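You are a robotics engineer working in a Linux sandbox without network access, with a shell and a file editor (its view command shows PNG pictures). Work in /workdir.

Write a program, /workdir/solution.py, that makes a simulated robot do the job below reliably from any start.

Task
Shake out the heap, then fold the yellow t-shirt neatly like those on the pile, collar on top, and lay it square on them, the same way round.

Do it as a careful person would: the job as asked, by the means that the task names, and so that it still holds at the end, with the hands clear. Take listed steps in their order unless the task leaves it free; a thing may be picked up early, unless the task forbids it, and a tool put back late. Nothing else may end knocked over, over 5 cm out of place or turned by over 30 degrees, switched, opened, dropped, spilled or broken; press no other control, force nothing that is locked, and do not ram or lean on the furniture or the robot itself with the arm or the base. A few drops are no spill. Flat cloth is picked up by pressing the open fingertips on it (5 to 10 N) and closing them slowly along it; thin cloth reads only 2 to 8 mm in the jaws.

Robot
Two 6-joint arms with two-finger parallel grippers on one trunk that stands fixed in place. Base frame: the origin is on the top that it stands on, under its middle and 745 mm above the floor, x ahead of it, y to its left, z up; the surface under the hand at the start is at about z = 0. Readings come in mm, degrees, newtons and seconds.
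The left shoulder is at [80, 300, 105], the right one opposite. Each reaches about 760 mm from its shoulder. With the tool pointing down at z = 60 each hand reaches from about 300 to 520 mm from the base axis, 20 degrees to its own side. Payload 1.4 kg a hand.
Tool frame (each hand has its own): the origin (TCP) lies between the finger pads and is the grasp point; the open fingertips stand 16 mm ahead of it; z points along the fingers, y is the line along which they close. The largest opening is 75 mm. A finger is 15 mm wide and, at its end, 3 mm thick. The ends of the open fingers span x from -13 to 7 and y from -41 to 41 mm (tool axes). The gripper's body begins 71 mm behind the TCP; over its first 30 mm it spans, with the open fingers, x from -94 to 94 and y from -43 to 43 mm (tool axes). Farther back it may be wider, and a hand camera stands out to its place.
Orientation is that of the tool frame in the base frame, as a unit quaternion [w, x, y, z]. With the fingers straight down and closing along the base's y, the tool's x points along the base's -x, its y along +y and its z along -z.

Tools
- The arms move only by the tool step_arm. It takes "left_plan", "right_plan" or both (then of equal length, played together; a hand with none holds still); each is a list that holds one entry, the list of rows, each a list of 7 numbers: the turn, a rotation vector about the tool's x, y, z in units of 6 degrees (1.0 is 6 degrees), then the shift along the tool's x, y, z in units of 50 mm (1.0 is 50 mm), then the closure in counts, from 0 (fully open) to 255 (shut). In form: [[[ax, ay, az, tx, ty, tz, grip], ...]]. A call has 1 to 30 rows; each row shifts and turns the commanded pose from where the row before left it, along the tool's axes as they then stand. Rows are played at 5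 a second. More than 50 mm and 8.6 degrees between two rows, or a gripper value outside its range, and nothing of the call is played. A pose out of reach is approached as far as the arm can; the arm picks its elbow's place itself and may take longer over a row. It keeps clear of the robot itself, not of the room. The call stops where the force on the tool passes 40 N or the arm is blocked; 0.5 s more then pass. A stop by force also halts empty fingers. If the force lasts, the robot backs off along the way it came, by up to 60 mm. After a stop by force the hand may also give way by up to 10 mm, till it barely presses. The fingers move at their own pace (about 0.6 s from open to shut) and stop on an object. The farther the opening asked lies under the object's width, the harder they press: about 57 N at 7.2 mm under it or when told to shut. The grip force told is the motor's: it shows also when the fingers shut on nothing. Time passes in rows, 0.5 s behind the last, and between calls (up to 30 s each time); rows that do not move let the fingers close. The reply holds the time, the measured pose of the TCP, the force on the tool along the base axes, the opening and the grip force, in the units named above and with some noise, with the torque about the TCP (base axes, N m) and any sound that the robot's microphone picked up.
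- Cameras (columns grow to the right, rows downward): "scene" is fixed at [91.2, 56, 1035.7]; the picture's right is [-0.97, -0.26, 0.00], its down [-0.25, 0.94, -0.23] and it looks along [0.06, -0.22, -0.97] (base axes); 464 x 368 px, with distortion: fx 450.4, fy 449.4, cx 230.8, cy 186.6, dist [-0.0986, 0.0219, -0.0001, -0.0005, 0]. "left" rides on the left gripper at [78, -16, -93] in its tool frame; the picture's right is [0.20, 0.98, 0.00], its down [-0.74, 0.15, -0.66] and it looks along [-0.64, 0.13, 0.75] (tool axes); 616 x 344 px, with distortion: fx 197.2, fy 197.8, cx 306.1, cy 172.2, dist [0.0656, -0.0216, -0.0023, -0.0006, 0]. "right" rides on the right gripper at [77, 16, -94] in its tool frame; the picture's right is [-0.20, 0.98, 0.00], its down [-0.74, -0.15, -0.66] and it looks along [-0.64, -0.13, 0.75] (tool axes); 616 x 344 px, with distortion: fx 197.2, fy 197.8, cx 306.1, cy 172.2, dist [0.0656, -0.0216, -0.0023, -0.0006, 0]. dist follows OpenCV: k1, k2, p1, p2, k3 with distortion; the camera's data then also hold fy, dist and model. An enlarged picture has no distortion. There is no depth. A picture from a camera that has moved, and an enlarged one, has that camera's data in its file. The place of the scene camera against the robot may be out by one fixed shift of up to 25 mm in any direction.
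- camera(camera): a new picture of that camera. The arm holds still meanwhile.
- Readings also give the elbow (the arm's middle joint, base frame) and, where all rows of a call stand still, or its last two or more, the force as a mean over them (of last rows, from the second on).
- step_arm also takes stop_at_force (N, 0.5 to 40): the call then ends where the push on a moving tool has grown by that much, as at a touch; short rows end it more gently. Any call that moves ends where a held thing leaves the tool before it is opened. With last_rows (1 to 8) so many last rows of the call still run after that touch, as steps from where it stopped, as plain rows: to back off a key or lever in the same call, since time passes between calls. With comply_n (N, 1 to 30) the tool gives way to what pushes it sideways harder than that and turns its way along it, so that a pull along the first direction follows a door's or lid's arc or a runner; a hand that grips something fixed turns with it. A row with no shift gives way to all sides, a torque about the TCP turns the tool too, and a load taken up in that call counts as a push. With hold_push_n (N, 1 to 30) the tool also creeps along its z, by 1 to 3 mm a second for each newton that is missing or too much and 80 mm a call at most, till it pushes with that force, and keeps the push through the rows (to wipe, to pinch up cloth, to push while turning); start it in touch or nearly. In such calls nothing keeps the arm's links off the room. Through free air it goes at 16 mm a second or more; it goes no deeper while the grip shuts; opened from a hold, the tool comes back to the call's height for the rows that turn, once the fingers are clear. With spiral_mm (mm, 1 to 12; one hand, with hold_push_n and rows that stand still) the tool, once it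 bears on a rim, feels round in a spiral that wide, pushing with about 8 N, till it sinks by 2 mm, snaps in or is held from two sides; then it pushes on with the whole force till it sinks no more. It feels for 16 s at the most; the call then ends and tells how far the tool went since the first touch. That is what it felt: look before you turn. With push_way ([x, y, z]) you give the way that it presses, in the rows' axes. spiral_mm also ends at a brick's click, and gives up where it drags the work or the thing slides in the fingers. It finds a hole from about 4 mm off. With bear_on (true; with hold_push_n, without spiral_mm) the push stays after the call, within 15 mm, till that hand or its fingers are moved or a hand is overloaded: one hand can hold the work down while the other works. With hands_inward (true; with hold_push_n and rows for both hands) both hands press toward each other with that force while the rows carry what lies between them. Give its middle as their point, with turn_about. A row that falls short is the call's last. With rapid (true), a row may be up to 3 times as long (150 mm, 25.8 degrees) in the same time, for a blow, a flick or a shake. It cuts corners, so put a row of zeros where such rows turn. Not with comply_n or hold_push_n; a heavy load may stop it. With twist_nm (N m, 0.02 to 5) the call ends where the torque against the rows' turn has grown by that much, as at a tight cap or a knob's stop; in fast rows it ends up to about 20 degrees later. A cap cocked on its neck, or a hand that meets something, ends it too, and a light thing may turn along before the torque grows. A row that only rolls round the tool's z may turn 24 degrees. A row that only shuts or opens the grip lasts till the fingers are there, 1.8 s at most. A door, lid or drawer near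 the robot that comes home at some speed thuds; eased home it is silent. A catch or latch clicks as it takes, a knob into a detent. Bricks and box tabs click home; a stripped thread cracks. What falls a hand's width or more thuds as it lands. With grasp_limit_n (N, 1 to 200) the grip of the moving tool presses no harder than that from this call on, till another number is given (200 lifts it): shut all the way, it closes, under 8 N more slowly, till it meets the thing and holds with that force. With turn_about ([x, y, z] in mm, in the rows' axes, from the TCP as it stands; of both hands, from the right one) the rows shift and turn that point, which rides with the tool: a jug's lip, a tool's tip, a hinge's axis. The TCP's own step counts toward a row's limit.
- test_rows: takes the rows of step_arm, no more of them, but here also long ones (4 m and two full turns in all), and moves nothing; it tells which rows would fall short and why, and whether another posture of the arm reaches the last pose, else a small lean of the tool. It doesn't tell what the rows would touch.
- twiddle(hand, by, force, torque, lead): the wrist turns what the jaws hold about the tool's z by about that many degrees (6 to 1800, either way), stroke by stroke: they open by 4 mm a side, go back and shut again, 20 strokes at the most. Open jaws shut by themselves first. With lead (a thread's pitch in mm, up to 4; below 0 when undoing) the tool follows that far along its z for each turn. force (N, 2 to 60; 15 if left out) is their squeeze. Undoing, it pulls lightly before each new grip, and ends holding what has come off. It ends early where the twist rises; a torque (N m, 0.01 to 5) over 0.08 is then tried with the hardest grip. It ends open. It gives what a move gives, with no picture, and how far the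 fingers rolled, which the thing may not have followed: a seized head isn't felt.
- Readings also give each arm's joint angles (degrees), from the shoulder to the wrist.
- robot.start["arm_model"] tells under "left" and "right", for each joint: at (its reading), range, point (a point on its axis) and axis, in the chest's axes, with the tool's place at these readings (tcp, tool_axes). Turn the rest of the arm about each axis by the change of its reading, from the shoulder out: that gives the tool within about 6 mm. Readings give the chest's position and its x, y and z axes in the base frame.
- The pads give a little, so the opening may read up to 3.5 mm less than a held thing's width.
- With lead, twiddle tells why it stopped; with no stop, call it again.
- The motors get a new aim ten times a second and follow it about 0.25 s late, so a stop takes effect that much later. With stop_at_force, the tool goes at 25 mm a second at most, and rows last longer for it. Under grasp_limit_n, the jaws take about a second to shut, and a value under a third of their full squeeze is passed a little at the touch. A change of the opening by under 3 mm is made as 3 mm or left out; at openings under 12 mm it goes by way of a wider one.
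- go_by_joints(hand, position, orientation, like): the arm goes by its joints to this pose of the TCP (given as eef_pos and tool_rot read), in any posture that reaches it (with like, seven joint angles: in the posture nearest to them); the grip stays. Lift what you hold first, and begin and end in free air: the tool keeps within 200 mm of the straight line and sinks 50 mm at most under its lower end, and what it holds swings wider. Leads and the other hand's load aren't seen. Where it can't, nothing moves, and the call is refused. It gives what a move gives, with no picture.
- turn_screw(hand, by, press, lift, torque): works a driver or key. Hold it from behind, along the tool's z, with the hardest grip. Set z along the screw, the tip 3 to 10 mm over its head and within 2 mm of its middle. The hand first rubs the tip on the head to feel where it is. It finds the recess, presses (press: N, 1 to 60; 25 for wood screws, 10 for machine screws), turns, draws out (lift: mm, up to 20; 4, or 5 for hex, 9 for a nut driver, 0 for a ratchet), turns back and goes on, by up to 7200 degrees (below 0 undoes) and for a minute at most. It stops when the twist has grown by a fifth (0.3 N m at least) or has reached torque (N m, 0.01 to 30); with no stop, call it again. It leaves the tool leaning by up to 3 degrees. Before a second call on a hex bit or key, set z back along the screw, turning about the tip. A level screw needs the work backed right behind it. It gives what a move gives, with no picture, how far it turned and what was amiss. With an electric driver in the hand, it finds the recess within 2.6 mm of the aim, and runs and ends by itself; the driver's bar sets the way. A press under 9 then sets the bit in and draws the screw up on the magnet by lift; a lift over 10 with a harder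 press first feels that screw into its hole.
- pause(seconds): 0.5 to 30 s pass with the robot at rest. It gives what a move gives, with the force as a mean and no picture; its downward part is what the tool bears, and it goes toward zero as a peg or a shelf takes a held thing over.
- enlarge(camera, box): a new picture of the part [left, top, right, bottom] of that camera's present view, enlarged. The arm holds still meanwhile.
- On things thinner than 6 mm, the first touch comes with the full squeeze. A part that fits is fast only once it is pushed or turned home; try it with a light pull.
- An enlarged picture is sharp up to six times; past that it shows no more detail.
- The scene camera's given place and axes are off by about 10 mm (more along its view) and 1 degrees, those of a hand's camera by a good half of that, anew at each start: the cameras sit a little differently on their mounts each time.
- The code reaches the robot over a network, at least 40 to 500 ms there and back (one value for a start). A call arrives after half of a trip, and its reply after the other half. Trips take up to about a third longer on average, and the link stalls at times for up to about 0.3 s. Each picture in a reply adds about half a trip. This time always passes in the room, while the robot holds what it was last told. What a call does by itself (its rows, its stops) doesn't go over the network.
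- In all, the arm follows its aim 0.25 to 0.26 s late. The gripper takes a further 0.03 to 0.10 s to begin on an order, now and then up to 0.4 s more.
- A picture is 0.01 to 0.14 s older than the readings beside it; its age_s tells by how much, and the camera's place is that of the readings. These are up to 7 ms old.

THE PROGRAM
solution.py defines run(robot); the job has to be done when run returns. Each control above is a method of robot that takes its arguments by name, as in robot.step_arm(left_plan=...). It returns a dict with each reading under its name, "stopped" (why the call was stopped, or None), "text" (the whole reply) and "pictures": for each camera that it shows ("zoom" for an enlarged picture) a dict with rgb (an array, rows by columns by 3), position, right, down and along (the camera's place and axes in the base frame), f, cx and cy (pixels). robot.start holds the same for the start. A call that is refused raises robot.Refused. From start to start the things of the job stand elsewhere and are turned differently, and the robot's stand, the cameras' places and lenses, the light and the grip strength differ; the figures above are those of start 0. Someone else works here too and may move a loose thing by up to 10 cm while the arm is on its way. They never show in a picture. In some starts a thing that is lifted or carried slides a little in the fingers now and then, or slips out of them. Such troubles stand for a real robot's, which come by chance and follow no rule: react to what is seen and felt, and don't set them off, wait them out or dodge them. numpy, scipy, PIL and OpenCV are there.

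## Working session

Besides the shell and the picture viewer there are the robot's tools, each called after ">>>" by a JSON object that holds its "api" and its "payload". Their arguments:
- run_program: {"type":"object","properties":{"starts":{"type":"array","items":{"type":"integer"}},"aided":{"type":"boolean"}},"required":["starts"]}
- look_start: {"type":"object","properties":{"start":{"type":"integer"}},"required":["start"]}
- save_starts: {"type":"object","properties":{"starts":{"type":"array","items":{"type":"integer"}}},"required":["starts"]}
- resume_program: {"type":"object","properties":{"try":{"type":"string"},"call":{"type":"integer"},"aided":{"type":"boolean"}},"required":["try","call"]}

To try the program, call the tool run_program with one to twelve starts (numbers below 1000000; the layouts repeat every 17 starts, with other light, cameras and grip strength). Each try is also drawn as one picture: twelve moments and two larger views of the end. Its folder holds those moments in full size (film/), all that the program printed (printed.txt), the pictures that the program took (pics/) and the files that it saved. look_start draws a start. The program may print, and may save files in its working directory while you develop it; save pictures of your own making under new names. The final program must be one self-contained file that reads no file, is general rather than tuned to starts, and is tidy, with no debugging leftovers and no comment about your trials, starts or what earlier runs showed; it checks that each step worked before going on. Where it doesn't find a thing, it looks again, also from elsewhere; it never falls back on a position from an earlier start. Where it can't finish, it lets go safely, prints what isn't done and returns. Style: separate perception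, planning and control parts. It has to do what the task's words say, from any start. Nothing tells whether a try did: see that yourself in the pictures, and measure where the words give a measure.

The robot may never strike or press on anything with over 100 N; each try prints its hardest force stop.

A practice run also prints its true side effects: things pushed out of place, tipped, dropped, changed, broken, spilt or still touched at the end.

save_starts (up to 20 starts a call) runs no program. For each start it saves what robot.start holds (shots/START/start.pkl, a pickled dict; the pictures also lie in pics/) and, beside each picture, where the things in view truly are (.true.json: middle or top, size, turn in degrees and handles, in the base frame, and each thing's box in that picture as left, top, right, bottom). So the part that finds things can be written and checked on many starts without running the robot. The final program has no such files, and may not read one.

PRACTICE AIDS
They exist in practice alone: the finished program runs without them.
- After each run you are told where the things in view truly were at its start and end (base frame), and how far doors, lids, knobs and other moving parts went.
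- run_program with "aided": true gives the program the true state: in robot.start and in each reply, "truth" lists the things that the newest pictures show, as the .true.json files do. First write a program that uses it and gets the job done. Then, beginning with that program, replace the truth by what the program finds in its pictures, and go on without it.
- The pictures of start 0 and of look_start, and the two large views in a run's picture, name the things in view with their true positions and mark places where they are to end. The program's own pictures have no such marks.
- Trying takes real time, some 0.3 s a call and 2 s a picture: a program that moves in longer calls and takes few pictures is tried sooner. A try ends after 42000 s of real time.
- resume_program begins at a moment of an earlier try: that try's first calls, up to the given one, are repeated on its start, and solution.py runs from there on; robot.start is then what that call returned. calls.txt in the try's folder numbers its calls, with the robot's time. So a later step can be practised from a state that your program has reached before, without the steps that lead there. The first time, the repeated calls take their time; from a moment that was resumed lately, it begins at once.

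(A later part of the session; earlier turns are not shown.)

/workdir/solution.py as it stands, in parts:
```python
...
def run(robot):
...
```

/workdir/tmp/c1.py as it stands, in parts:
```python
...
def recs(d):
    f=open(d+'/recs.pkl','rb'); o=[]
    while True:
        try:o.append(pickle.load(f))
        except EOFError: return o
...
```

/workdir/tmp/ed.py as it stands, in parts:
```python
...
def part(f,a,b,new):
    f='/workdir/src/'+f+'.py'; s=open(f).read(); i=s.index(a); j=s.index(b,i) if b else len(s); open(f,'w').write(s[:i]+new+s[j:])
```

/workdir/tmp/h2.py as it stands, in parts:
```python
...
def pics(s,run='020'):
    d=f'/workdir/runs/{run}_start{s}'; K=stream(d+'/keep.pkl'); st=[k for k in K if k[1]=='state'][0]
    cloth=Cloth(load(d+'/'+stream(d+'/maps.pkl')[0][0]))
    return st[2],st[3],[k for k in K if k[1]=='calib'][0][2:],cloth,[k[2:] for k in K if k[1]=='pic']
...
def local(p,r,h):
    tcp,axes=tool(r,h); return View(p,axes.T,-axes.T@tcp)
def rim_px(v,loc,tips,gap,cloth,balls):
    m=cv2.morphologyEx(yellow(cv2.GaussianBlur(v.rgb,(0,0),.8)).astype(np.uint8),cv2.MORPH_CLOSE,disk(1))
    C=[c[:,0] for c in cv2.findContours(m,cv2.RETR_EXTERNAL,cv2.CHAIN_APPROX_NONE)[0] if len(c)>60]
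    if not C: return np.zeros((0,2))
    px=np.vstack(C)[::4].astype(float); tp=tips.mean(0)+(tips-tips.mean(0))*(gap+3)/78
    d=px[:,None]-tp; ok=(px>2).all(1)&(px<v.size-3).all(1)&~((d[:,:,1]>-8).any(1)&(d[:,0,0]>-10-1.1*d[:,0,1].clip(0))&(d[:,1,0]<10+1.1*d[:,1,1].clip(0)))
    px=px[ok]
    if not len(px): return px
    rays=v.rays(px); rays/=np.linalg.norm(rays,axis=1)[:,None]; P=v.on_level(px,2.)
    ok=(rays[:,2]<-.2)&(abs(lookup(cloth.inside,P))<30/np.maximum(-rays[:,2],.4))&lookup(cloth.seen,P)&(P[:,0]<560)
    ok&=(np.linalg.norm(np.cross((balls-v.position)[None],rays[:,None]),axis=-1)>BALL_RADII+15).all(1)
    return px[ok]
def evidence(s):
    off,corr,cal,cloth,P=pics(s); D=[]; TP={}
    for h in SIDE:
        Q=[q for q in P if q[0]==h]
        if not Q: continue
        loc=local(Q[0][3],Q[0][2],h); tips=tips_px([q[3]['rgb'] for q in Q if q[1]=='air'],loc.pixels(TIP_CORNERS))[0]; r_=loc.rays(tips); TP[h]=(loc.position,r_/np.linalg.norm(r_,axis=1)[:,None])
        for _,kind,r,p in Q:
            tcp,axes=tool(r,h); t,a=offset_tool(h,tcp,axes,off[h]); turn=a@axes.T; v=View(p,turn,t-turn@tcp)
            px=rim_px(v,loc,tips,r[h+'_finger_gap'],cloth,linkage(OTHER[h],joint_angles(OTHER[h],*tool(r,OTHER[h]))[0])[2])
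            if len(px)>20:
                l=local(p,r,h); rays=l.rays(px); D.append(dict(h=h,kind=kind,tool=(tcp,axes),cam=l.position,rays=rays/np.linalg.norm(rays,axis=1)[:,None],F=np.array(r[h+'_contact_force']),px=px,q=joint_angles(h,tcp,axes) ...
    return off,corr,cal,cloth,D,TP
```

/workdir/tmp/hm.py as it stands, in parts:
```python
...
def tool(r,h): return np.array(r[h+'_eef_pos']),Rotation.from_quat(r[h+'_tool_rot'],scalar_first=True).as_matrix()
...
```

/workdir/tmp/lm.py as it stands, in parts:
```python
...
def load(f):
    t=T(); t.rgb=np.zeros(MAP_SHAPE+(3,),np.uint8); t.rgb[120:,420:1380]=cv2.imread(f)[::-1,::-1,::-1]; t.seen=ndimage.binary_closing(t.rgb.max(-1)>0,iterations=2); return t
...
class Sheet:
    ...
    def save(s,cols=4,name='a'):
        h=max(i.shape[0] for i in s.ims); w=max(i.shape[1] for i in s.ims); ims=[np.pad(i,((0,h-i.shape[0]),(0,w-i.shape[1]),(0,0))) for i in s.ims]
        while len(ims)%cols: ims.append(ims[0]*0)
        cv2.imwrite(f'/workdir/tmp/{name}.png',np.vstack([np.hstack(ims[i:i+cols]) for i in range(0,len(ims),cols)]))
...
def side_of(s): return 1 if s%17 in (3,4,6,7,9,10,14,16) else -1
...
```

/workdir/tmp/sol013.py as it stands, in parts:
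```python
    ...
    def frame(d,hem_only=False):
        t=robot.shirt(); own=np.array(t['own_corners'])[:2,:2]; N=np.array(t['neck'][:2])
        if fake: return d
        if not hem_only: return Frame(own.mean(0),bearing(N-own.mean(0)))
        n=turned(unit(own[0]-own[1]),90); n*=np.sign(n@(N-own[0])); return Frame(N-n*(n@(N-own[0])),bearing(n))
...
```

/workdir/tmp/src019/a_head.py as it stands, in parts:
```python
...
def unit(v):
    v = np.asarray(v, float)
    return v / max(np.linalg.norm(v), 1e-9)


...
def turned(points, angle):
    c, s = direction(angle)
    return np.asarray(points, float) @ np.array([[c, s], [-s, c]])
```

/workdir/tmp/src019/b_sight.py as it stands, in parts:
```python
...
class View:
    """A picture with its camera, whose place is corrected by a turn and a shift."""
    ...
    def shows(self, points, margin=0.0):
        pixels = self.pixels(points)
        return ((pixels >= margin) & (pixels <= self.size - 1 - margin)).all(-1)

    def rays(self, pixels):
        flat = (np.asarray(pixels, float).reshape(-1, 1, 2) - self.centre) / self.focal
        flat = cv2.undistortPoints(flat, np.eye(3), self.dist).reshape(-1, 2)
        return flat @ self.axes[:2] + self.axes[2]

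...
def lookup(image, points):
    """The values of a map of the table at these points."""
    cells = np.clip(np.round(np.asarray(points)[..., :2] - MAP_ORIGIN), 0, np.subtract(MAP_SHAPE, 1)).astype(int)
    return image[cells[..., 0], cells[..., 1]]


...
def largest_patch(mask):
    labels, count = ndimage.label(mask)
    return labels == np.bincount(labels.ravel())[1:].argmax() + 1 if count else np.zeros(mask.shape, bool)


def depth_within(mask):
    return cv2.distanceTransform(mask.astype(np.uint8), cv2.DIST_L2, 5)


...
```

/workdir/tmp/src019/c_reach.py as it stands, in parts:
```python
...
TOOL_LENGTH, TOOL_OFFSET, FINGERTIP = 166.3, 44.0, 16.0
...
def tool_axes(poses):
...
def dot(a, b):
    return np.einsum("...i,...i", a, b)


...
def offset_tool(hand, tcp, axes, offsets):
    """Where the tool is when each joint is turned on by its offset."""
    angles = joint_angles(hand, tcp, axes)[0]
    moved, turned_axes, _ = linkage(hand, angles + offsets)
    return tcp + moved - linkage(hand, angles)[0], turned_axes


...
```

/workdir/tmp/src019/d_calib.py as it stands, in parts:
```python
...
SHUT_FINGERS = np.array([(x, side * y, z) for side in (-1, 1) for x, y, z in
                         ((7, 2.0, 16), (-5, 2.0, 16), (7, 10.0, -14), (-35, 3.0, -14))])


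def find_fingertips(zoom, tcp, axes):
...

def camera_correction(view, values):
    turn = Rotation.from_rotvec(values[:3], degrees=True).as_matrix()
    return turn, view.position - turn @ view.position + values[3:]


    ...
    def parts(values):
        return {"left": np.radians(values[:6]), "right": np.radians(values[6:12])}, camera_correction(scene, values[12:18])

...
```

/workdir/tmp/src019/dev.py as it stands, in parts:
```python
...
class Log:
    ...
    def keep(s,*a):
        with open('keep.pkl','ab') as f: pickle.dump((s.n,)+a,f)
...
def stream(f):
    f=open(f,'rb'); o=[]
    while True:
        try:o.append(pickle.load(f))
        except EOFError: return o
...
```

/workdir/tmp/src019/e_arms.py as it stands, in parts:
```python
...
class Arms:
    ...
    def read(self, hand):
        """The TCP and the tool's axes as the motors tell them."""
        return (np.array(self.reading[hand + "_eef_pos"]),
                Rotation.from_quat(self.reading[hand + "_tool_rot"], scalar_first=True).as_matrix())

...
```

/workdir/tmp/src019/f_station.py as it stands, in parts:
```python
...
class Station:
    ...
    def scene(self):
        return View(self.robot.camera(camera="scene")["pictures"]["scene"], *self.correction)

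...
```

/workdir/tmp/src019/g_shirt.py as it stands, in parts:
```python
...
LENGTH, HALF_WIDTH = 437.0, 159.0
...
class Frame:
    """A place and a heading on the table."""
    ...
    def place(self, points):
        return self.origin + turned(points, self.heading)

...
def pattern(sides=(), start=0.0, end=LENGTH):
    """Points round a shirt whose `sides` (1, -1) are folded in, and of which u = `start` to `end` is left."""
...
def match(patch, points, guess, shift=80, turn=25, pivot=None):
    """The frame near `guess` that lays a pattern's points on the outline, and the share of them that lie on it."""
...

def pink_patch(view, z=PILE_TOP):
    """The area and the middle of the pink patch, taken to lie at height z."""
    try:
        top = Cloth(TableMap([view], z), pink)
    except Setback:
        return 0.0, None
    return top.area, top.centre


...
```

View /workdir/tmp/a.png

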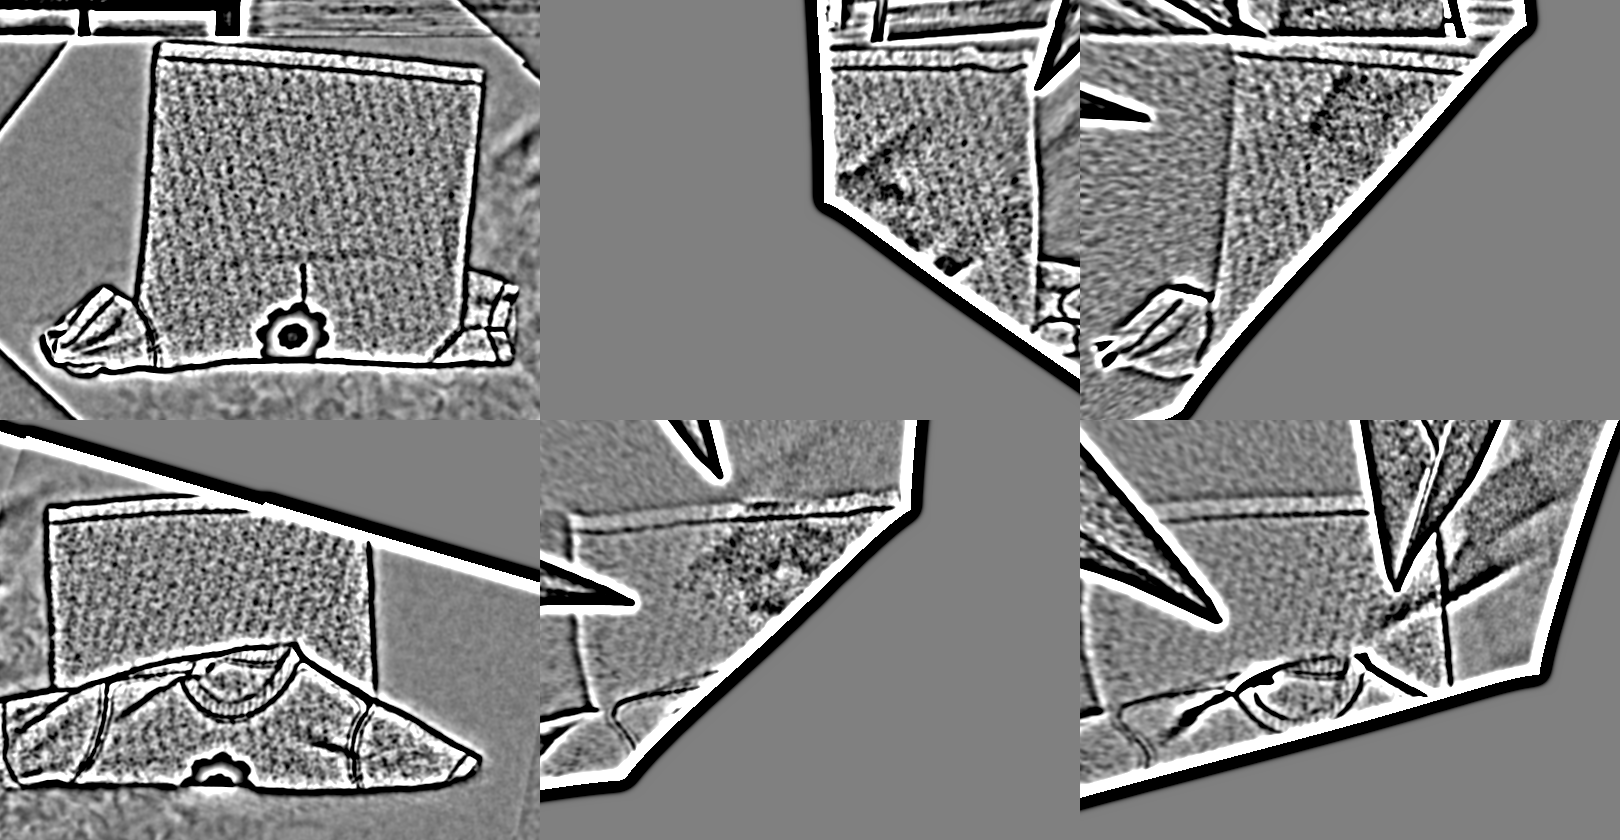

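```bash
cd /workdir; python - <<'E'
import re
s=open('/workdir/tmp/h2.py').read()
s=s.replace("&lookup(cloth.seen,P)&(P[:,0]<560)","&lookup(cloth.seen,P)&(cloth.F.local(P[:,:2])[:,0]<150)&(lookup(cloth.sd,P)>20)")
s=s.replace("D=[]; TP={}","D=[]; TP={}; cloth.F=match(cloth,pattern(end=295),Frame([480,45*side_of(int(s))],180))[0]; cloth.sd=depth_within(cloth.seen)")
open('/workdir/tmp/h2.py','w').write(s)
E
time (python tmp/e14.py 1 7 10 > tmp/o1.txt & python tmp/e14.py 12 13 3 > tmp/o2.txt; wait); cat tmp/o1.txt tmp/o2.txt | grep -v "old\|push" | sed 's/  */ /g;s/array//g'; cat > tmp/e15.py <<'E'
from h2 import *
def rot(v): return cv2.Rodrigues(np.radians(v))[0]
S=Sheet(1.1,(330,560,-260,300))
for s in sys.argv[1:]:
    off,corr,(scene,_,_),cloth,P=pics(s); x,D=pickle.load(open(f'/workdir/tmp/e14_{s}.pkl','rb')); im=cloth.rgb.copy()
    for o in D:
        m=x[24:30] if o['h']=='right' else x[18:24]; t,a=o['t'],o['a']
        pos=t+a@(o['cam']+m[:3]); rays=o['rays']@(a@rot(m[3:])).T; P=pos+rays*(3-pos[2])/np.minimum(rays[:,2:],-.02)
        r=(P-scene.position-x[15:18])@rot(x[12:15])@corr[0].T; c=corr[0]@scene.position+corr[1]; Q=((c+r*(4-c[2])/r[:,2:])[:,:2]-MAP_ORIGIN).round().astype(int).clip(0,[839,1799])
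        if o['kind']=='air': im[Q[:,0],Q[:,1]]=(255,0,0) if o['h']=='left' else (0,0,255)
    S.add(im,s)
S.save(3)
E
python tmp/e15.py 1 7 10 12 13 3
```

```text
1 46 cost 6 985 -> 305 25
 new [ 1.2 0.4 0.1 0.9 -0.3 -3.3 0.6 0.7 -0.8 0.4 -0.4 1. 0.4 -0.1 0.9 7.4 -2.5 -18.1] mount [ 3.9 -5.9 -6.1 0.8 -1.1 0.7 8. 4.7 9.5 0.6 -0.5 -0.3 1. ]
 air 46 mean [-0.8 -0. -2.3 -0.3 -0.4 0.1] sd [2.2 1.8 5. 1.5 1.4 0.9]
 hover 10 mean [-1.1 -0.4 -1.3 -0.2 -0.8 0.5] sd [1.8 2.2 2.2 0.9 1. 0.8]
 press 5 mean [-1. 0.1 -1. -0.6 -0.9 0.3] sd [2.2 3. 2.5 1.7 1.8 1.6]
 change [(([-2.7, 4.3, -4.4]), ([2.4, 1.5, 1.6])), (([-2.3, 2.3, -1.3]), ([0.8, 1.3, 0.6]))]
7 42 cost 6 1139 -> 266 22
 new [ 0.1 0.8 -0.2 3.6 3.2 -1.8 0.6 1.7 -2. 2.1 0.3 0.7 -0.1 0.2 0.1 -13.3 18.1 -26. ] mount [ 6. -1.5 -3.4 0.3 -0.1 0.1 1.9 0.2 -12.2 -0.1 -0.1 -0.6 1.2]
 air 42 mean [-0.5 -0.5 -0.5 0. -0.3 -0. ] sd [2.2 1.7 2.5 0.5 0.7 0.7]
 hover 3 mean [ 0.3 -0.9 -0. 0.5 0.8 0.9] sd [0.3 0.8 1.7 0.3 0.5 1.2]
 press 1 mean [0.1 1.2 0.7 0.1 0.8 1.9] sd [0. 0. 0. 0. 0. 0.]
 change [(([ 0.2, 4. , -1. ]), ([2. , 1.1, 0.6])), (([-4.3, 3.3, -3.3]), ([1.9, 1.3, 2.7]))]
10 25 cost 6 1135 -> 417 24
 new [ 2.5 -0.2 1. 2.7 -3. -1.4 0.1 -0.1 0.5 -0.8 -0.1 1.6 0.7 0.3 1.7 -24. -5.3 -12.8] mount [-6.9 3.2 2.2 -0.5 -0.5 -0.2 -4. -5.3 -0.2 0.9 -0.2 -0.3 1. ]
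 air 25 mean [-0.1 -0.5 -2.8 1.3 -0.9 -0.3] sd [2.7 3.7 5. 3.8 2.7 1.9]
 hover 7 mean [ 2.5 0.6 -0.2 -0.5 -1.2 -0.5] sd [4.5 2.2 0.5 0.5 1. 0.3]
 press 2 mean [ 1.6 0.5 -0.3 -0.1 -1.7 -0.9] sd [1.7 1.1 1. 0.4 0.5 0. ]
 change [(([-14.2, 7.6, -2.3]), ([3.6, 4.2, 5. ])), (([-0.2, -1.1, -1.9]), ([1.1, 1. , 1.2]))]
12 44 cost 6 1043 -> 209 23
 new [ -0.8 0.9 -0.6 3.3 1.7 3.7 0. 0.4 0.1 2.5 0. -2.9 -0.2 1.4 -0.3 -5.3 -0.9 -10.2] mount [11.1 0.3 -7.8 -0.3 0.1 0.3 3.7 -0.3 -4. 0. -0.7 -0.5 0.9]
 air 44 mean [-0.7 -0.3 -0.9 0.1 -0.2 -0. ] sd [2.2 2.5 2.4 0.6 0.7 0.6]
 hover 4 mean [-0.6 -2.2 0.5 0.1 -1.7 -0.2] sd [0.4 0.6 0.3 0.3 1.2 0.7]
 press 1 mean [ 0.3 -3.1 1.2 -0.2 -0.5 0.3] sd [0. 0. 0. 0. 0. 0.]
 change [(([-3.6, 0.3, -2.5]), ([1.1, 2. , 2.1])), (([-2.7, -1.6, -2.2]), ([1. , 2.3, 1.3]))]
13 41 cost 6 821 -> 201 29
 new [ 1.5 1.2 -0.7 2.9 1.1 2.5 2.7 0.2 -0.2 -2.2 -1.7 -0.8 0.5 0.6 2.5 1.7 13.1 -6.5] mount [ 8.6 3.5 -9.6 -0.3 -0.8 -0.1 -0.3 1.7 4.1 -0.6 -0.8 -0. 0.2]
 air 41 mean [-0.3 0.3 -1.3 -0.1 -0.3 0.2] sd [1.8 1.8 2.5 0.5 1. 0.8]
 hover 6 mean [-0.5 -1.5 -0.6 0. -0.9 0.9] sd [1. 1.8 2.1 0.3 0.9 1. ]
 press 3 mean [-0.6 -1.3 -2.1 0.3 -0.9 1. ] sd [1.2 1.6 2.9 0.4 1.5 0.5]
 change [(([ 4.4, 10.5, -3.1]), ([5.1, 3.9, 2.2])), (([-0.7, 11.6, -0.1]), ([4.9, 2.7, 2.7]))]
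3 43 cost 6 754 -> 150 29
 new [ -0.6 0.3 -0.5 -1. 1.5 -1.8 -0.8 0.9 -0.8 0.2 -0.3 1.5 -0.1 -0.7 -0.1 9. -0.3 -31.5] mount [ 7.4 -0.7 -0.8 -0.3 -0.5 0.5 13.5 3. -11.7 0. -0.2 -0.5 1.2]
 air 43 mean [-0.7 0.4 -0.9 -0. -0.3 -0. ] sd [2.1 2.4 2.4 0.8 0.9 0.8]
 hover 8 mean [ 0.8 2.6 -0.5 -0.3 -0.8 0. ] sd [0.8 1.4 1. 0.5 0.9 0.6]
 press 4 mean [ 0.6 3.2 -0.2 -0.3 -0.6 -0.1] sd [0.5 1.2 1.9 0.6 0.5 1. ]
 change [(([ 1.1, -1.4, 0.1]), ([1.1, 0.8, 0.7])), (([-0.4, -1.6, -3. ]), ([1.4, 0.9, 1.2]))]
real	0m26.625s
user	0m50.563s
sys	0m0.629s
```

View /workdir/tmp/a.png

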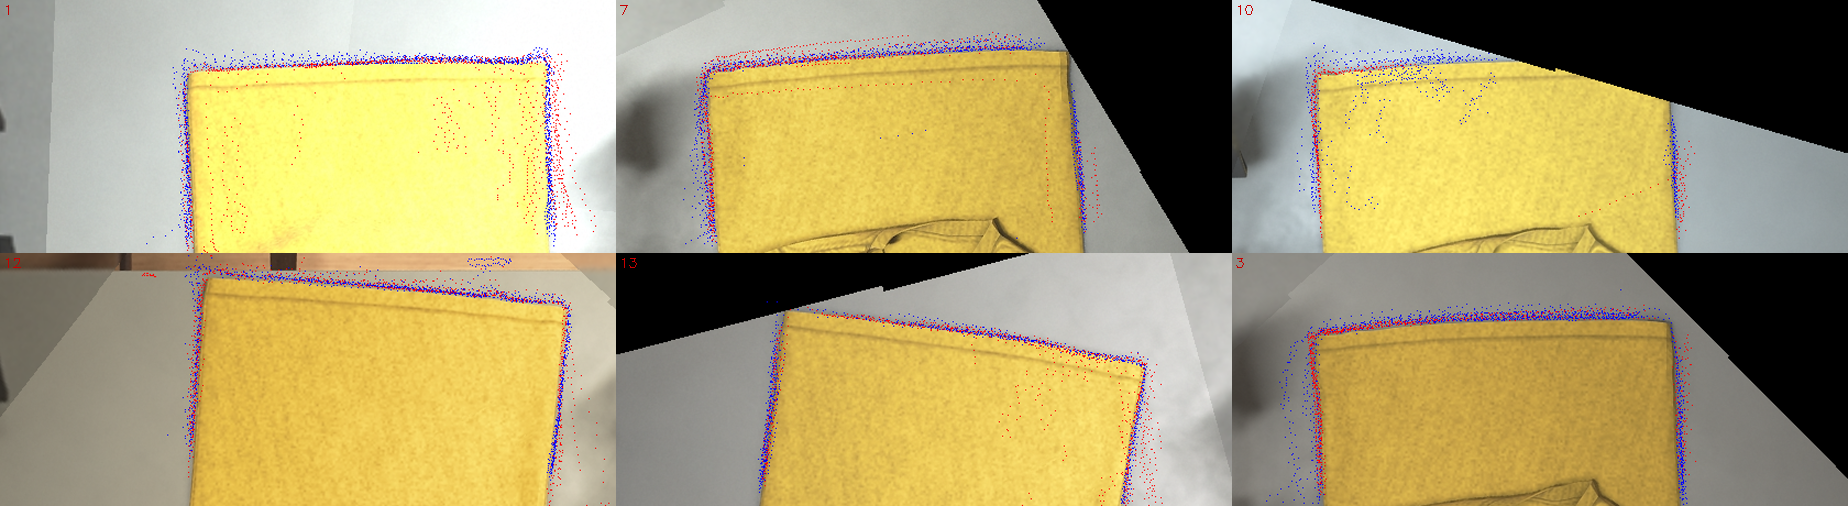

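```bash
cd /workdir; (python tmp/e14.py 8 9 11 > tmp/o1.txt & python tmp/e14.py 14 15 > tmp/o2.txt; wait); cat > tmp/e16.py <<'E'
from h2 import *
def rot(v): return cv2.Rodrigues(np.radians(v))[0]
X=[];O=[]
for s in sys.argv[1:]:
    off,corr,(scene,si,to),cloth,P=pics(s); x,D=pickle.load(open(f'/workdir/tmp/e14_{s}.pkl','rb')); o=f'{s} {len(si)} {len(to)}'
    for k,(h,g) in enumerate(SIDE.items()):
        Q=np.array([[505,116,16,-73,7,-29],[166,153,20,-75,-28,5],[181,-149,16,10,-6,0],[470,-44,20,-2,28,-1],[159,48,22,-104,0,-22],[493,160,17,-4,21,-4],[350,0,16,0,0,0],[300,250,70,0,0,0]])*[1,g,1,g,1,g]*1.
        t,a=offset_tool(h,Q[:,:3],tool_axes(Q),-off[h]); t,a=offset_tool(h,t,a,np.radians(x[6*k:6*k+6]))
        r=(t-scene.position-x[15:18])@rot(x[12:15])@corr[0].T; c=corr[0]@scene.position+corr[1]; e=c+r*(Q[:,2:3]-c[2])/r[:,2:]-Q[:,:3]
        cant=np.degrees(a[:,2,1]-tool_axes(Q)[:,2,1]); X.append(x[6*k:6*k+6]); O.append(np.degrees(off[h]))
        o+=f' | {h[0]} {e.mean(0)[:2]} max {np.linalg.norm(e,axis=1).max():.0f} dz {(t[:,2]-Q[:,2]).mean():.1f} cant {abs(cant).max():.1f}'
    print(o)
print(np.mean(X,0),np.std(X,0),np.std(np.array(X)-O,0))
E
python tmp/e16.py 1 3 7 8 9 10 11 12 13 14 15 | sed 's/  */ /g'
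```

```text
1 9 12 | l [-0. 1.8] max 7 dz -3.1 cant 2.1 | r [-1.2 -1. ] max 3 dz -0.7 cant 0.8
3 3 9 | l [-1.3 -0.4] max 6 dz -0.5 cant 1.0 | r [-2.2 -2.3] max 7 dz -2.6 cant 1.7
7 7 5 | l [-2.3 1.1] max 8 dz -0.6 cant 0.7 | r [-9. -3.9] max 13 dz -2.3 cant 1.5
8 6 9 | l [1.4 5.7] max 11 dz -2.4 cant 2.3 | r [2.6 0.4] max 6 dz -1.3 cant 1.8
9 8 9 | l [-1.2 -1.2] max 4 dz -1.0 cant 0.7 | r [-1.2 -5.6] max 12 dz -2.2 cant 3.0
10 4 9 | l [ 0.9 13.9] max 24 dz -1.2 cant 3.3 | r [ 4.5 -1.7] max 13 dz -1.8 cant 1.4
11 7 12 | l [-4.9 1.6] max 11 dz -0.5 cant 2.0 | r [-2.5 1.2] max 6 dz -1.6 cant 1.5
12 9 12 | l [-2.2 3.1] max 7 dz -1.1 cant 2.2 | r [ 0.3 -2. ] max 3 dz -1.1 cant 1.1
13 4 11 | l [2.2 1.3] max 5 dz -1.7 cant 1.0 | r [-10.8 1.2] max 16 dz -0.5 cant 1.9
14 6 9 | l [ 0. -3.7] max 9 dz -2.1 cant 0.8 | r [-0.3 -1.6] max 6 dz -2.4 cant 1.5
15 5 6 | l [1.1 1.9] max 6 dz -1.5 cant 2.3 | r [-1.3 0.6] max 3 dz 0.7 cant 1.0
[ 0.3 0.7 -0.5 0.8 0. 0.7] [1.1 0.5 0.7 1.7 1.5 2.4] [0.8 0.4 0.6 0.9 1. 2.1]
```

```bash
cd /workdir; cat > tmp/e17.py <<'E'
from hm import *
for d in sorted(glob.glob(f'/workdir/runs/{sys.argv[1]}_*'),key=lambda r:int(r.split('start')[-1])):
    R=stream(d+'/recs.pkl'); off=[k for k in stream(d+'/keep.pkl') if k[1]=='state'][0][2]; last=None; o=d.split('start')[-1]+':'
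    for n,name,kw,r in R:
        if name=='step_arm':
            for h in SIDE:
                rows=np.array(kw.get(h+'_plan',[[]])[0])
                if len(rows)==6 and rows[-1,6]==255 and rows[-2,6]==255 and rows[3,6]<255:
                    t0,a0=offset_tool(h,*tool(last,h),off[h]); t1,a1=offset_tool(h,*tool(r,h),off[h]); sw=rows[:,4].sum()*50
                    if abs(sw)<3: continue
                    g=np.sign(sw); lag=abs(sw)-g*(t1+16*a1[:,2]-t0-16*a0[:,2])@a0[:,1]
                    o+=f" [{n}{h[0]} o{2*abs(sw):.0f} t{np.degrees(np.arcsin(a0[2,0])):.0f} d{np.degrees(g*a0[2,1]):.0f}>{np.degrees(g*a1[2,1]):.0f} F{last[h+'_contact_force'][2]:.0f} L{lag:.0f} g{r[h+'_finger_gap']}]"
            last=r
    print(o)
E
python tmp/e17.py 019
```

```text
0: [66l o33 t-29 d3>1 F9 L6 g1.4] [66r o33 t-20 d2>0 F8 L6 g1.2] [91l o38 t5 d2>0 F9 L6 g2.3] [91r o39 t-21 d3>2 F10 L2 g4.6] [114l o39 t-20 d3>3 F9 L0 g1.7] [114r o37 t-29 d2>0 F12 L8 g1.7] [135l o39 t-28 d5>5 F13 L-4 g0.0] [135r o39 t-28 d5>6 F16 L-5 g3.2] [139l o39 t-28 d4>4 F17 L-2 g0.0] [143l o39 t-28 d4>-1 F21 L19 g0.0]
1: [71l o33 t-29 d3>1 F10 L9 g3.8] [71r o33 t-20 d2>1 F10 L7 g1.8] [94l o38 t5 d2>1 F9 L5 g2.6] [94r o39 t-21 d2>2 F14 L-0 g1.8] [116l o39 t-12 d3>3 F11 L2 g2.1] [116r o36 t-29 d2>-1 F17 L15 g1.9] [135l o38 t-28 d4>6 F21 L-6 g1.6] [135r o39 t-28 d4>6 F21 L-6 g3.2]
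2: [56l o33 t-28 d3>1 F10 L7 g1.8] [56r o33 t-19 d2>1 F10 L1 g0.0] [62r o33 t-20 d2>1 F14 L5 g1.8] [87l o39 t-4 d2>1 F10 L5 g2.1] [87r o39 t-30 d2>2 F9 L1 g1.3] [109l o38 t-12 d2>2 F8 L2 g2.2] [109r o38 t-37 d2>0 F10 L8 g0.0] [113r o38 t-37 d2>1 F12 L7 g3.2] [136l o32 t-30 d3>3 F10 L0 g2.2] [148l o38 t-36 d5>5 F10 L-2 g3.2] [148r o38 t-20 d5>5 F13 L3 g6.4] [185l o50 t-36 d8>7 F10 L7 g2.7] [185r o51 t-12 d8>6 F9 L11 g1.9]
3: [60l o33 t-12 d3>1 F9 L6 g3.1] [60r o33 t-28 d2>0 F10 L8 g1.6] [83l o34 t-12 d2>2 F13 L1 g2.3] [107l o38 t-4 d3>1 F11 L5 g2.3] [107r o39 t-38 d0>-2 F10 L8 g2.7] [129l o38 t-28 d5>5 F11 L4 g2.3] [129r o38 t-36 d6>4 F14 L6 g2.0] [170l o51 t-36 d8>6 F12 L6 g3.5] [170r o50 t-36 d7>6 F11 L4 g3.5]
4: [62l o33 t-20 d2>1 F8 L6 g2.0] [62r o33 t-20 d3>1 F11 L8 g3.5] [86l o33 t-4 d3>2 F8 L3 g3.4] [109l o33 t-12 d2>1 F10 L6 g0.0] [109r o39 t-36 d3>1 F10 L10 g2.4] [115l o33 t-12 d2>2 F14 L3 g2.2] [137l o37 t-29 d5>4 F11 L4 g1.7] [137r o38 t-38 d4>3 F10 L5 g2.5] [175l o50 t-29 d8>8 F13 L5 g2.7] [175r o50 t-36 d8>8 F13 L2 g3.6]
5: [67l o33 t-29 d3>2 F12 L8 g2.2] [67r o33 t-20 d2>1 F8 L6 g1.9] [90l o38 t-3 d2>1 F10 L4 g2.4] [90r o39 t-28 d3>2 F11 L2 g2.6] [114l o39 t-12 d2>2 F11 L2 g4.0] [114r o37 t-37 d2>-0 F11 L7 g2.0] [135l o33 t-20 d3>2 F10 L0 g0.0] [139l o33 t-20 d3>3 F13 L2 g3.5] [154l o39 t-37 d5>5 F9 L-3 g2.2] [154r o38 t-19 d5>5 F16 L-3 g2.8] [192l o44 t-36 d9>7 F10 L6 g2.6] [192r o44 t-12 d8>8 F9 L1 g3.9]
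6: [57l o33 t-12 d2>1 F10 L4 g0.0] [57r o33 t-29 d2>1 F11 L7 g2.0] [63l o33 t-12 d2>1 F14 L4 g1.7] [90l o35 t-4 d3>2 F10 L3 g2.0] [113l o39 t-37 d2>0 F9 L7 g0.0] [113r o38 t-30 d3>1 F11 L8 g2.3] [120l o39 t-39 d2>1 F14 L4 g0.0] [126l o39 t-38 d2>1 F17 L7 g2.0] [148l o33 t-4 d2>0 F9 L4 g0.0] [154l o33 t-4 d2>1 F14 L4 g2.0] [168l o39 t-13 d5>6 F9 L-1 g0.0] [168r o38 t-29 d4>-1 F10 L23 g0.0] [174l o39 t-12 d5>6 F14 L0 g2.0] [174r o38 t-29 d4>-1 F14 L23 g0.0] [178r o38 t-28 d5>-1 F20 L29 g0.0]
7: [56l o34 t-12 d2>1 F9 L4 g1.2] [56r o33 t-29 d3>1 F10 L9 g3.0] [78l o37 t-4 d3>3 F10 L2 g2.1] [102l o34 t-4 d2>1 F10 L6 g2.1] [102r o39 t-38 d2>-0 F8 L7 g2.8] [124l o40 t-28 d5>4 F8 L6 g1.8] [124r o39 t-28 d4>-1 F15 L23 g0.0] [128r o39 t-28 d4>-1 F17 L24 g0.0] [132r o39 t-28 d4>3 F19 L8 g0.0]
8: [62l o33 t-37 d3>2 F8 L7 g0.0] [62r o33 t-20 d2>1 F10 L6 g1.3] [68l o33 t-38 d3>2 F14 L6 g0.0] [73l o33 t-37 d3>2 F16 L10 g0.0]
10: [61l o33 t-12 d3>1 F9 L7 g2.2] [61r o33 t-20 d2>0 F11 L9 g2.2] [87l o34 t-4 d2>2 F15 L-2 g2.6] [111l o36 t4 d2>2 F10 L3 g2.2] [111r o39 t-30 d2>-1 F13 L14 g2.6] [134l o38 t-28 d5>4 F16 L7 g1.9] [134r o38 t-40 d5>4 F9 L4 g2.6]
12: [75l o34 t-29 d3>2 F9 L7 g3.1] [75r o33 t-20 d2>1 F10 L6 g1.8] [100l o38 t5 d2>1 F12 L4 g2.4] [100r o39 t-21 d2>2 F12 L0 g2.0] [122l o39 t-12 d2>2 F9 L2 g2.0] [122r o37 t-37 d2>0 F13 L8 g2.2] [144l o40 t-21 d5>5 F12 L-3 g2.0] [144r o39 t-36 d4>6 F14 L-5 g3.1] [182l o44 t-19 d9>8 F8 L7 g4.4] [182r o44 t-20 d8>8 F8 L2 g3.5]
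16: [63l o33 t-12 d2>1 F13 L6 g2.4] [63r o33 t-20 d2>1 F9 L7 g1.8] [88l o34 t-4 d3>3 F9 L1 g2.7] [111l o33 t-4 d2>0 F14 L7 g2.1] [111r o38 t-37 d3>1 F10 L9 g2.4] [134l o38 t-29 d5>4 F10 L5 g2.4] [134r o38 t-30 d5>4 F13 L4 g2.4]
```

```bash
cd /workdir
cat tmp/ed.py tmp/fake.py; python - <<'E'
s=open('/workdir/src/d_calib.py').read()
s=s[:s.index("def camera_correction")]+'''def find_own_fingertips(views):
    """The pixels where the open fingers end in their hand's pictures, in which they alone stay in place."""
    light = np.mean([np.log(cv2.GaussianBlur(view.rgb.max(-1).astype(np.float32), (0, 0), 0.7) + 10) for view in views], 0)
    shade, pixels = light - ndimage.grey_closing(light, (1, 41)), []
    for u, v in views[0].pixels(OPEN_FINGERS).round().astype(int) - [40, 38]:
        window = shade[v:v + 85, u:u + 80]
        finger = largest_patch(window < np.percentile(window, 3) / 2)
        top = (finger.sum(1) >= 2).argmax()
        pixels.append([u + np.flatnonzero(finger[top]).mean(), v + top - 0.5])
    return np.array(pixels)


def find_edges(view, points, outward, fingertips):
    """Pixels on the shirt's edge near where these points of it should show, and which of them were clearly found."""
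    expected = view.pixels(points)
    across = view.pixels(points + np.cross(outward, [0, 0, 1])) - expected
    across = turned(across, 90) / np.maximum(np.linalg.norm(across, axis=1, keepdims=True), 1e-6)
    across *= np.sign(dot(across, view.pixels(points + outward) - expected))[:, None]
    lines = (expected[:, None] + np.arange(-26, 26.5, 0.5)[:, None] * across[:, None]).astype(np.float32)
    rgb = cv2.remap(cv2.GaussianBlur(view.rgb, (0, 0), 0.8), lines, None, cv2.INTER_LINEAR).astype(float)
    tint = (rgb[..., :2].min(-1) - rgb[..., 2]) / (rgb.max(-1) + 20)
    rows, at = np.arange(len(points)), ndimage.gaussian_filter1d(tint, 2.5, axis=1, order=1)[:, 8:-8].argmin(1) + 8
    pixels = lines[rows, at]
    aside, below = np.moveaxis(pixels[:, None] - fingertips, -1, 0)
    hidden = (below > -8).any(1) & (aside * [-1, 1] < 10 + 1.1 * np.maximum(below, 0)).all(1)
    within = ((pixels > 5) & (pixels < view.size - 6)).all(1) & view.shows(points)
    return pixels, within & ~hidden & (tint[rows, at + 8] < np.minimum(tint[rows, at - 8] - 0.12, 0.22))


def rotation(degrees):
    return cv2.Rodrigues(np.radians(degrees))[0]


def tempered(misses):
    """Misses scaled so that gross ones count for little."""
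    return np.sign(misses) * 2 * np.sqrt(np.log1p(np.square(misses) / 4))


class Calibration:
    """The joints' offsets and the cameras' true places, fitted to all that has been seen and felt so far."""
    SPREAD = np.array([[1.5, 1.5, 1.5, 2.5, 2.5, 3.0]] * 2 + [[0.6] * 3 + [6.0] * 3] * 2 + [[1.0] * 3 + [18.0] * 3])

    def __init__(self, scene):
        self.eye = scene.position
        self.evidence = {hand: [] for hand in SIDE}
        self.adopt(np.zeros(self.SPREAD.size))

    def adopt(self, values):
        self.values, parts = values, values.reshape(5, 6) * self.SPREAD
        self.offsets = dict(zip(SIDE, np.radians(parts[:2])))
        self.mounts = {hand: (rotation(part[:3]), part[3:]) for hand, part in zip(SIDE, parts[2:4])}
        self.scene_turn, self.true_eye = rotation(parts[4, :3]), self.eye + parts[4, 3:]

    def scene_view(self, picture):
        return View(picture, self.scene_turn, self.true_eye - self.scene_turn @ self.eye)

    def hand_view(self, picture, hand, tool):
        (tcp, axes), (turn, shift) = offset_tool(hand, *tool, self.offsets[hand]), self.mounts[hand]
        turn = axes @ turn @ tool[1].T
        return View(picture, turn, tcp + axes @ shift - turn @ tool[0])

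    def add_sighting(self, hand, tool, ray):
        """The scene camera saw the shut fingertips along this ray."""
        ray = unit(ray) @ self.scene_turn
        self.evidence[hand].append((tool, lambda tcp, axes: tempered(
            np.cross(tcp + FINGERTIP * axes[:, 2] - self.true_eye, self.scene_turn @ ray) / 2.5)))

    def add_touch(self, hand, tool):
        """The shut fingertips were on the table."""
        self.evidence[hand].append((tool, lambda tcp, axes: tempered(
            tcp[2:] + FINGERTIP * axes[2, 2] - np.hypot(5.5 * axes[2, 0], 2.5 * axes[2, 1]))))

    def add_survey(self, hand, shots, points, outward):
        """The hand's camera took these (tool, picture) of its open fingers and of an edge that the scene camera mapped."""
        own = [View(picture, axes.T, -axes.T @ tcp) for (tcp, axes), picture in shots]
        fingertips = find_own_fingertips(own)
        rays = own[0].rays(fingertips)
        self.evidence[hand].append((shots[0][0], lambda *_: tempered(
            np.cross((OPEN_FINGERS - self.mounts[hand][1]) @ self.mounts[hand][0] - own[0].position, rays).ravel())))
        self.fit()
        for (tool, picture), local in zip(shots, own):
            view = self.hand_view(picture, hand, tool)
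            pixels, found = find_edges(view, points, outward, fingertips)
            found &= np.linalg.norm(points - view.position, axis=1) < 3 * view.position[2]
            if found.sum() > 8:
                self.add_edge(hand, tool, local.position, local.rays(pixels[found]), points[found], outward[found])

    def add_edge(self, hand, tool, camera, rays, points, outward):
        scene_rays = (points - self.true_eye) @ self.scene_turn

        def misses(tcp, axes):
            turn, shift = self.mounts[hand]
            eye, seen, mapped = tcp + axes @ (turn @ camera + shift), rays @ (axes @ turn).T, scene_rays @ self.scene_turn.T
            seen *= (points[:, 2:] - eye[2]) / seen[:, 2:]
            mapped *= (points[:, 2:] - self.true_eye[2]) / mapped[:, 2:]
            distance = np.linalg.norm(seen, axis=1)
            doubt = (0.7 + distance / 200) * distance / eye[2]
            return tempered(dot(eye + seen - self.true_eye - mapped, outward) / doubt) * np.sqrt(12 / len(rays))

        self.evidence[hand].append((tool, misses))

    def fit(self):
        def residuals(values):
            self.adopt(values)
            found = [values]
            for hand, evidence in self.evidence.items():
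                if evidence:
                    tools = offset_tool(hand, *map(np.array, zip(*(tool for tool, _ in evidence))), self.offsets[hand])
                    found += [misses(*tool) for (_, misses), *tool in zip(evidence, *tools)]
            return np.concatenate(found)

        self.adopt(least_squares(residuals, self.values, ftol=1e-4, max_nfev=40).x)
'''
s=s.replace("""(-35, 3.0, -14))])
""","""(-35, 3.0, -14))])
OPEN_FINGERS = np.array([[7.0, -39.0, 16.0], [7.0, 39.0, 16.0]])
""")
open('/workdir/src/d_calib.py','w').write(s)
s=open('/workdir/src/g_shirt.py').read()
s=s.replace('''def pink_patch(''','''def flat_edge(cloth, frame):
    """Points on the outline of the shirt's lower part, which lies flat, and the outward directions there."""
    outline = ndimage.gaussian_filter1d(cloth.outline, 2, axis=0, mode="wrap")
    (u, v), chosen = frame.local(outline).T, ndimage.minimum_filter1d(lookup(cloth.seen, outline), 20, mode="wrap")
    hem, flank = (abs(u) < 15) & (abs(v) < HALF_WIDTH - 15), (abs(abs(v) - HALF_WIDTH) < 12) & (u > 15) & (u < 160)
    chosen = np.flatnonzero(chosen & (hem | flank))[::6]
    outward = turned(np.where(hem[:, None], [-1, 0], np.sign(v)[:, None] * [0, 1]), frame.heading)
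    return np.pad(outline[chosen], ((0, 0), (0, 1)), constant_values=3.0), np.pad(outward[chosen], ((0, 0), (0, 1)))


def pink_patch(''')
open('/workdir/src/g_shirt.py','w').write(s)
E
cat > tmp/e18.py <<'E'
from h2 import *
Q0=np.array([[505,116,16,-73,7,-29],[166,153,20,-75,-28,5],[181,-149,16,10,-6,0],[470,-44,20,-2,28,-1],[159,48,22,-104,0,-22],[493,160,17,-4,21,-4],[350,0,16,0,0,0],[300,250,70,0,0,0]])*1.
def diff(A,B):
    o=''
    for h,g in SIDE.items():
        Q=Q0*[1,g,1,g,1,g]; t,a=offset_tool(h,Q[:,:3],tool_axes(Q),-A[0][h]); t,a=offset_tool(h,t,a,B[0][h])
        r=(t-B[2])@B[1]@A[1].T; e=A[2]+r*(Q[:,2:3]-A[2][2])/r[:,2:]-Q[:,:3]; cant=np.degrees(a[:,2,1]-tool_axes(Q)[:,2,1])
        o+=f' {np.linalg.norm(e,axis=1).max():.0f}/{(t[:,2]-Q[:,2]).mean():.1f}/{abs(cant).max():.1f}'
    return o
for s in sys.argv[1:]:
    off,corr,(scene,si,to),cloth,P=pics(s); F=match(cloth,pattern(end=295),Frame([480,45*side_of(int(s))],180))[0]; pts,out=flat_edge(cloth,F); R=[]; t0=time.time()
    old=(off,corr[0],corr[0]@scene.position+corr[1])
    for sl in (np.s_[:],np.s_[0::3],np.s_[1::3]):
        C=Calibration(scene)
        for h,t,r in si: C.add_sighting(h,t,r)
        for h,t in to: C.add_touch(h,t)
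        C.fit(); first=(C.offsets,C.scene_turn,C.true_eye)
        r=(pts-old[2])@old[1]
        for h in SIDE:
            S=[(tool(r_,h),p) for hh,k,r_,p in P if hh==h and k=='air'][sl]
            rr=r@C.scene_turn.T; C.add_survey(h,S,C.true_eye+rr*(3-C.true_eye[2])/rr[:,2:],out)
        C.fit(); R.append((C.offsets,C.scene_turn,C.true_eye))
        if len(R)==1: n=[len(e) for e in C.evidence.values()]; v=np.degrees(np.r_[C.offsets['left'],C.offsets['right']])
    print(s,n,v,'old',diff(old,R[0]),'| first',diff(first,R[0]),'| a',diff(R[1],R[0]),'| b',diff(R[2],R[0]),round(time.time()-t0))
E
(python tmp/e18.py 1 3 7 8 9 10 > tmp/o1.txt 2>&1 & python tmp/e18.py 11 12 13 14 15 > tmp/o2.txt 2>&1; wait); cat tmp/o1.txt tmp/o2.txt | sed 's/  */ /g'
```

```text
def sub(f,a,b):
    f='/workdir/src/'+f+'.py'; s=open(f).read(); assert s.count(a)==1,(f,a,s.count(a)); open(f,'w').write(s.replace(a,b))
def part(f,a,b,new):
    f='/workdir/src/'+f+'.py'; s=open(f).read(); i=s.index(a); j=s.index(b,i) if b else len(s); open(f,'w').write(s[:i]+new+s[j:])
import sys,os,pickle,json,time,importlib.util,numpy as np
from scipy.spatial.transform import Rotation
class Fake:
    class Refused(Exception): pass
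    def __init__(s,n):
        n=n if os.path.exists(f'/workdir/shots/{n}') else n%17
        s.start=pickle.load(open(f'/workdir/shots/{n}/start.pkl','rb')); s.start['truth']=json.load(open(f'/workdir/shots/{n}/pics/000_scene.true.json'))['things']; s.r=dict(s.start); s.r['text']=''
    def step_arm(s,rapid=False,**kw):
        s.r=dict(s.r); s.r['pictures']={}; s.r['stopped']=None
        for h in ('left','right'):
            if h+'_plan' not in kw: continue
            p=np.array(s.r[h+'_eef_pos']);R=Rotation.from_quat(s.r[h+'_tool_rot'],scalar_first=True); rows=np.array(kw[h+'_plan'][0]); assert len(rows)<=30
            for w in rows:
                assert np.linalg.norm(w[:3])*6<=8.6*(3 if rapid else 1) and np.linalg.norm(w[3:6])<=(3 if rapid else 1),w
                p=p+R.apply(w[3:6]*50);R=R*Rotation.from_rotvec(w[:3]*6,degrees=True)
            if 'stop_at_force' in kw and (p+R.apply([0,0,16]))[2]<0: p[2]-=(p+R.apply([0,0,16]))[2]-1; s.r['stopped']='stopped in row 3'
            s.r[h+'_eef_pos']=p.tolist();s.r[h+'_tool_rot']=R.as_quat(scalar_first=True).tolist();s.r[h+'_finger_gap']=max(4,round(75*(1-w[6]/255),1))
            s.r[h+'_contact_force']=[0,0,max(0,3*(-(p+R.apply([0,0,16]))[2]))]
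        s.r['time_s']=round(s.r['time_s']+0.6+0.2*len(rows),1); return s.r
    def go_by_joints(s,**k): return s.r
    def pause(s,seconds): return s.r
    def camera(s,camera): return dict(text='',stopped=None,truth=s.start['truth'],pictures={camera:s.start['pictures'][camera]})
    def enlarge(s,camera,box): return dict(text='',stopped=None,truth=s.start['truth'],pictures={'zoom':s.start['pictures'][camera]})
if __name__=='__main__':
    sp=importlib.util.spec_from_file_location('sol','/workdir/solution.py');m=importlib.util.module_from_spec(sp);sp.loader.exec_module(m)
    for n in map(int,sys.argv[1:]):
        d=f'/workdir/tmp/f_start{n}';os.system('rm -rf '+d);os.makedirs(d,exist_ok=True);os.chdir(d);f=Fake(n);t=time.time()
        so=sys.stdout;sys.stdout=open('out.txt','w');m.run(f);sys.stdout=so
        L=open('log.txt').read(); print(n,'sim',f.r['time_s'],'cpu',round(time.time()-t,1),[l.strip()[:110] for l in L.strip().split('\n') if 'solution.py' in l or 'Error' in l or 'etback' in l])
1 [34, 34] [ 1.1 0.8 -0.6 1.2 -0.9 -2.1 0.2 0.8 -0.7 0.4 -0.5 0.8] old 7/-2.4/1.8 7/-2.0/0.9 | first 7/-2.4/1.9 7/-2.0/1.0 | a 2/-0.7/0.4 4/-1.3/0.3 | b 3/-1.5/0.8 3/-1.2/0.6 5
3 [30, 32] [-0.9 0.1 -0.2 -1.3 1.6 -1.5 -0.8 1. -0.9 0.5 -0.4 1.8] old 2/-1.0/1.0 5/-2.8/2.1 | first 3/-1.0/1.0 5/-2.8/2.2 | a 4/-0.7/0.3 5/-2.4/1.4 | b 2/-0.7/0.4 5/-1.7/0.5 5
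7 [32, 28] [ 0.6 0.6 0.3 3.2 3.1 -2.1 1. 1.8 -1.5 1.6 0.4 0.7] old 6/-1.7/0.9 14/-4.4/1.6 | first 4/-1.2/0.8 14/-4.4/2.0 | a 3/0.6/0.3 11/-3.1/1.1 | b 10/-2.2/0.8 11/-3.9/0.5 8
8 [26, 39] [-0.8 0.6 -0.5 -1.5 1.8 -1.2 0. 0.6 -0.6 -0. 0.6 1.6] old 8/-2.5/2.5 13/-1.6/1.7 | first 10/-2.6/2.2 13/-1.6/1.8 | a 2/-1.9/0.5 2/-1.1/0.4 | b 2/-1.5/0.2 4/-0.7/0.4 6
9 [36, 28] [-1. 0.6 -0.4 -0. 1.1 0.5 -0.8 0.9 -0.5 2.7 -1.2 4.2] old 4/-1.6/0.7 11/-2.7/3.0 | first 4/-1.5/0.7 10/-2.7/3.2 | a 2/-1.2/0.3 2/-1.4/0.1 | b 2/-1.6/0.4 2/-1.1/0.4 8
10 [26, 27] [ 1.7 -0.4 1.2 2.2 -2.9 -1.5 -0.4 1.3 -0.9 0.6 -0.8 2. ] old 30/-1.0/3.0 25/-4.5/2.3 | first 31/-1.1/3.2 24/-4.5/2.4 | a 5/-0.1/0.3 10/-3.8/1.7 | b 7/-0.0/0.3 11/-3.7/0.8 4
11 [32, 37] [ 0.3 1.2 -1.2 1.8 -2.1 2.8 -0. 0.7 -0.2 1.7 0.4 -1.2] old 9/-1.3/2.2 6/-2.1/1.2 | first 9/-1.2/2.4 6/-1.9/1.3 | a 2/-0.4/0.4 3/-0.6/0.3 | b 3/-0.9/0.4 3/-0.9/0.3 7
12 [32, 35] [-0.9 0.9 -0.6 3.3 1.9 4. -0. 0.3 0.3 2.5 0. -3.2] old 8/-0.9/2.1 6/-1.2/1.2 | first 6/-0.7/1.7 5/-1.0/1.0 | a 2/-0.5/0.6 4/-0.6/0.5 | b 1/-0.1/0.1 1/-0.4/0.1 5
13 [35, 28] [ 0.9 0.9 -0.3 2.7 1. 2.3 2.3 0. 0.1 -2.5 -1.6 -0.6] old 5/-1.9/1.1 11/-0.7/2.1 | first 2/-1.6/0.9 18/-1.3/0.9 | a 3/-1.0/0.4 3/-0.8/0.1 | b 2/-0.6/0.2 2/-0.6/0.2 6
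14 [36, 30] [ 0.4 0.3 -0.1 -1. -0.4 -0.4 -0.5 1.5 -1.3 -0.8 0.4 2. ] old 5/-1.6/0.9 4/-4.4/1.5 | first 5/-1.6/0.8 4/-4.5/1.7 | a 2/-1.1/0.4 4/-3.7/0.2 | b 2/-0.6/0.3 4/-3.1/0.5 8
15 [31, 29] [ 0.7 0.6 -0.5 1.1 0.1 6.3 1.9 0.3 -0.1 -0.8 -2.9 -1.2] old 9/-0.4/2.3 7/-1.3/0.3 | first 8/-0.4/2.3 7/-1.3/0.4 | a 3/-0.8/0.5 2/-1.5/0.5 | b 4/-0.4/0.3 5/-1.2/0.2 8
```

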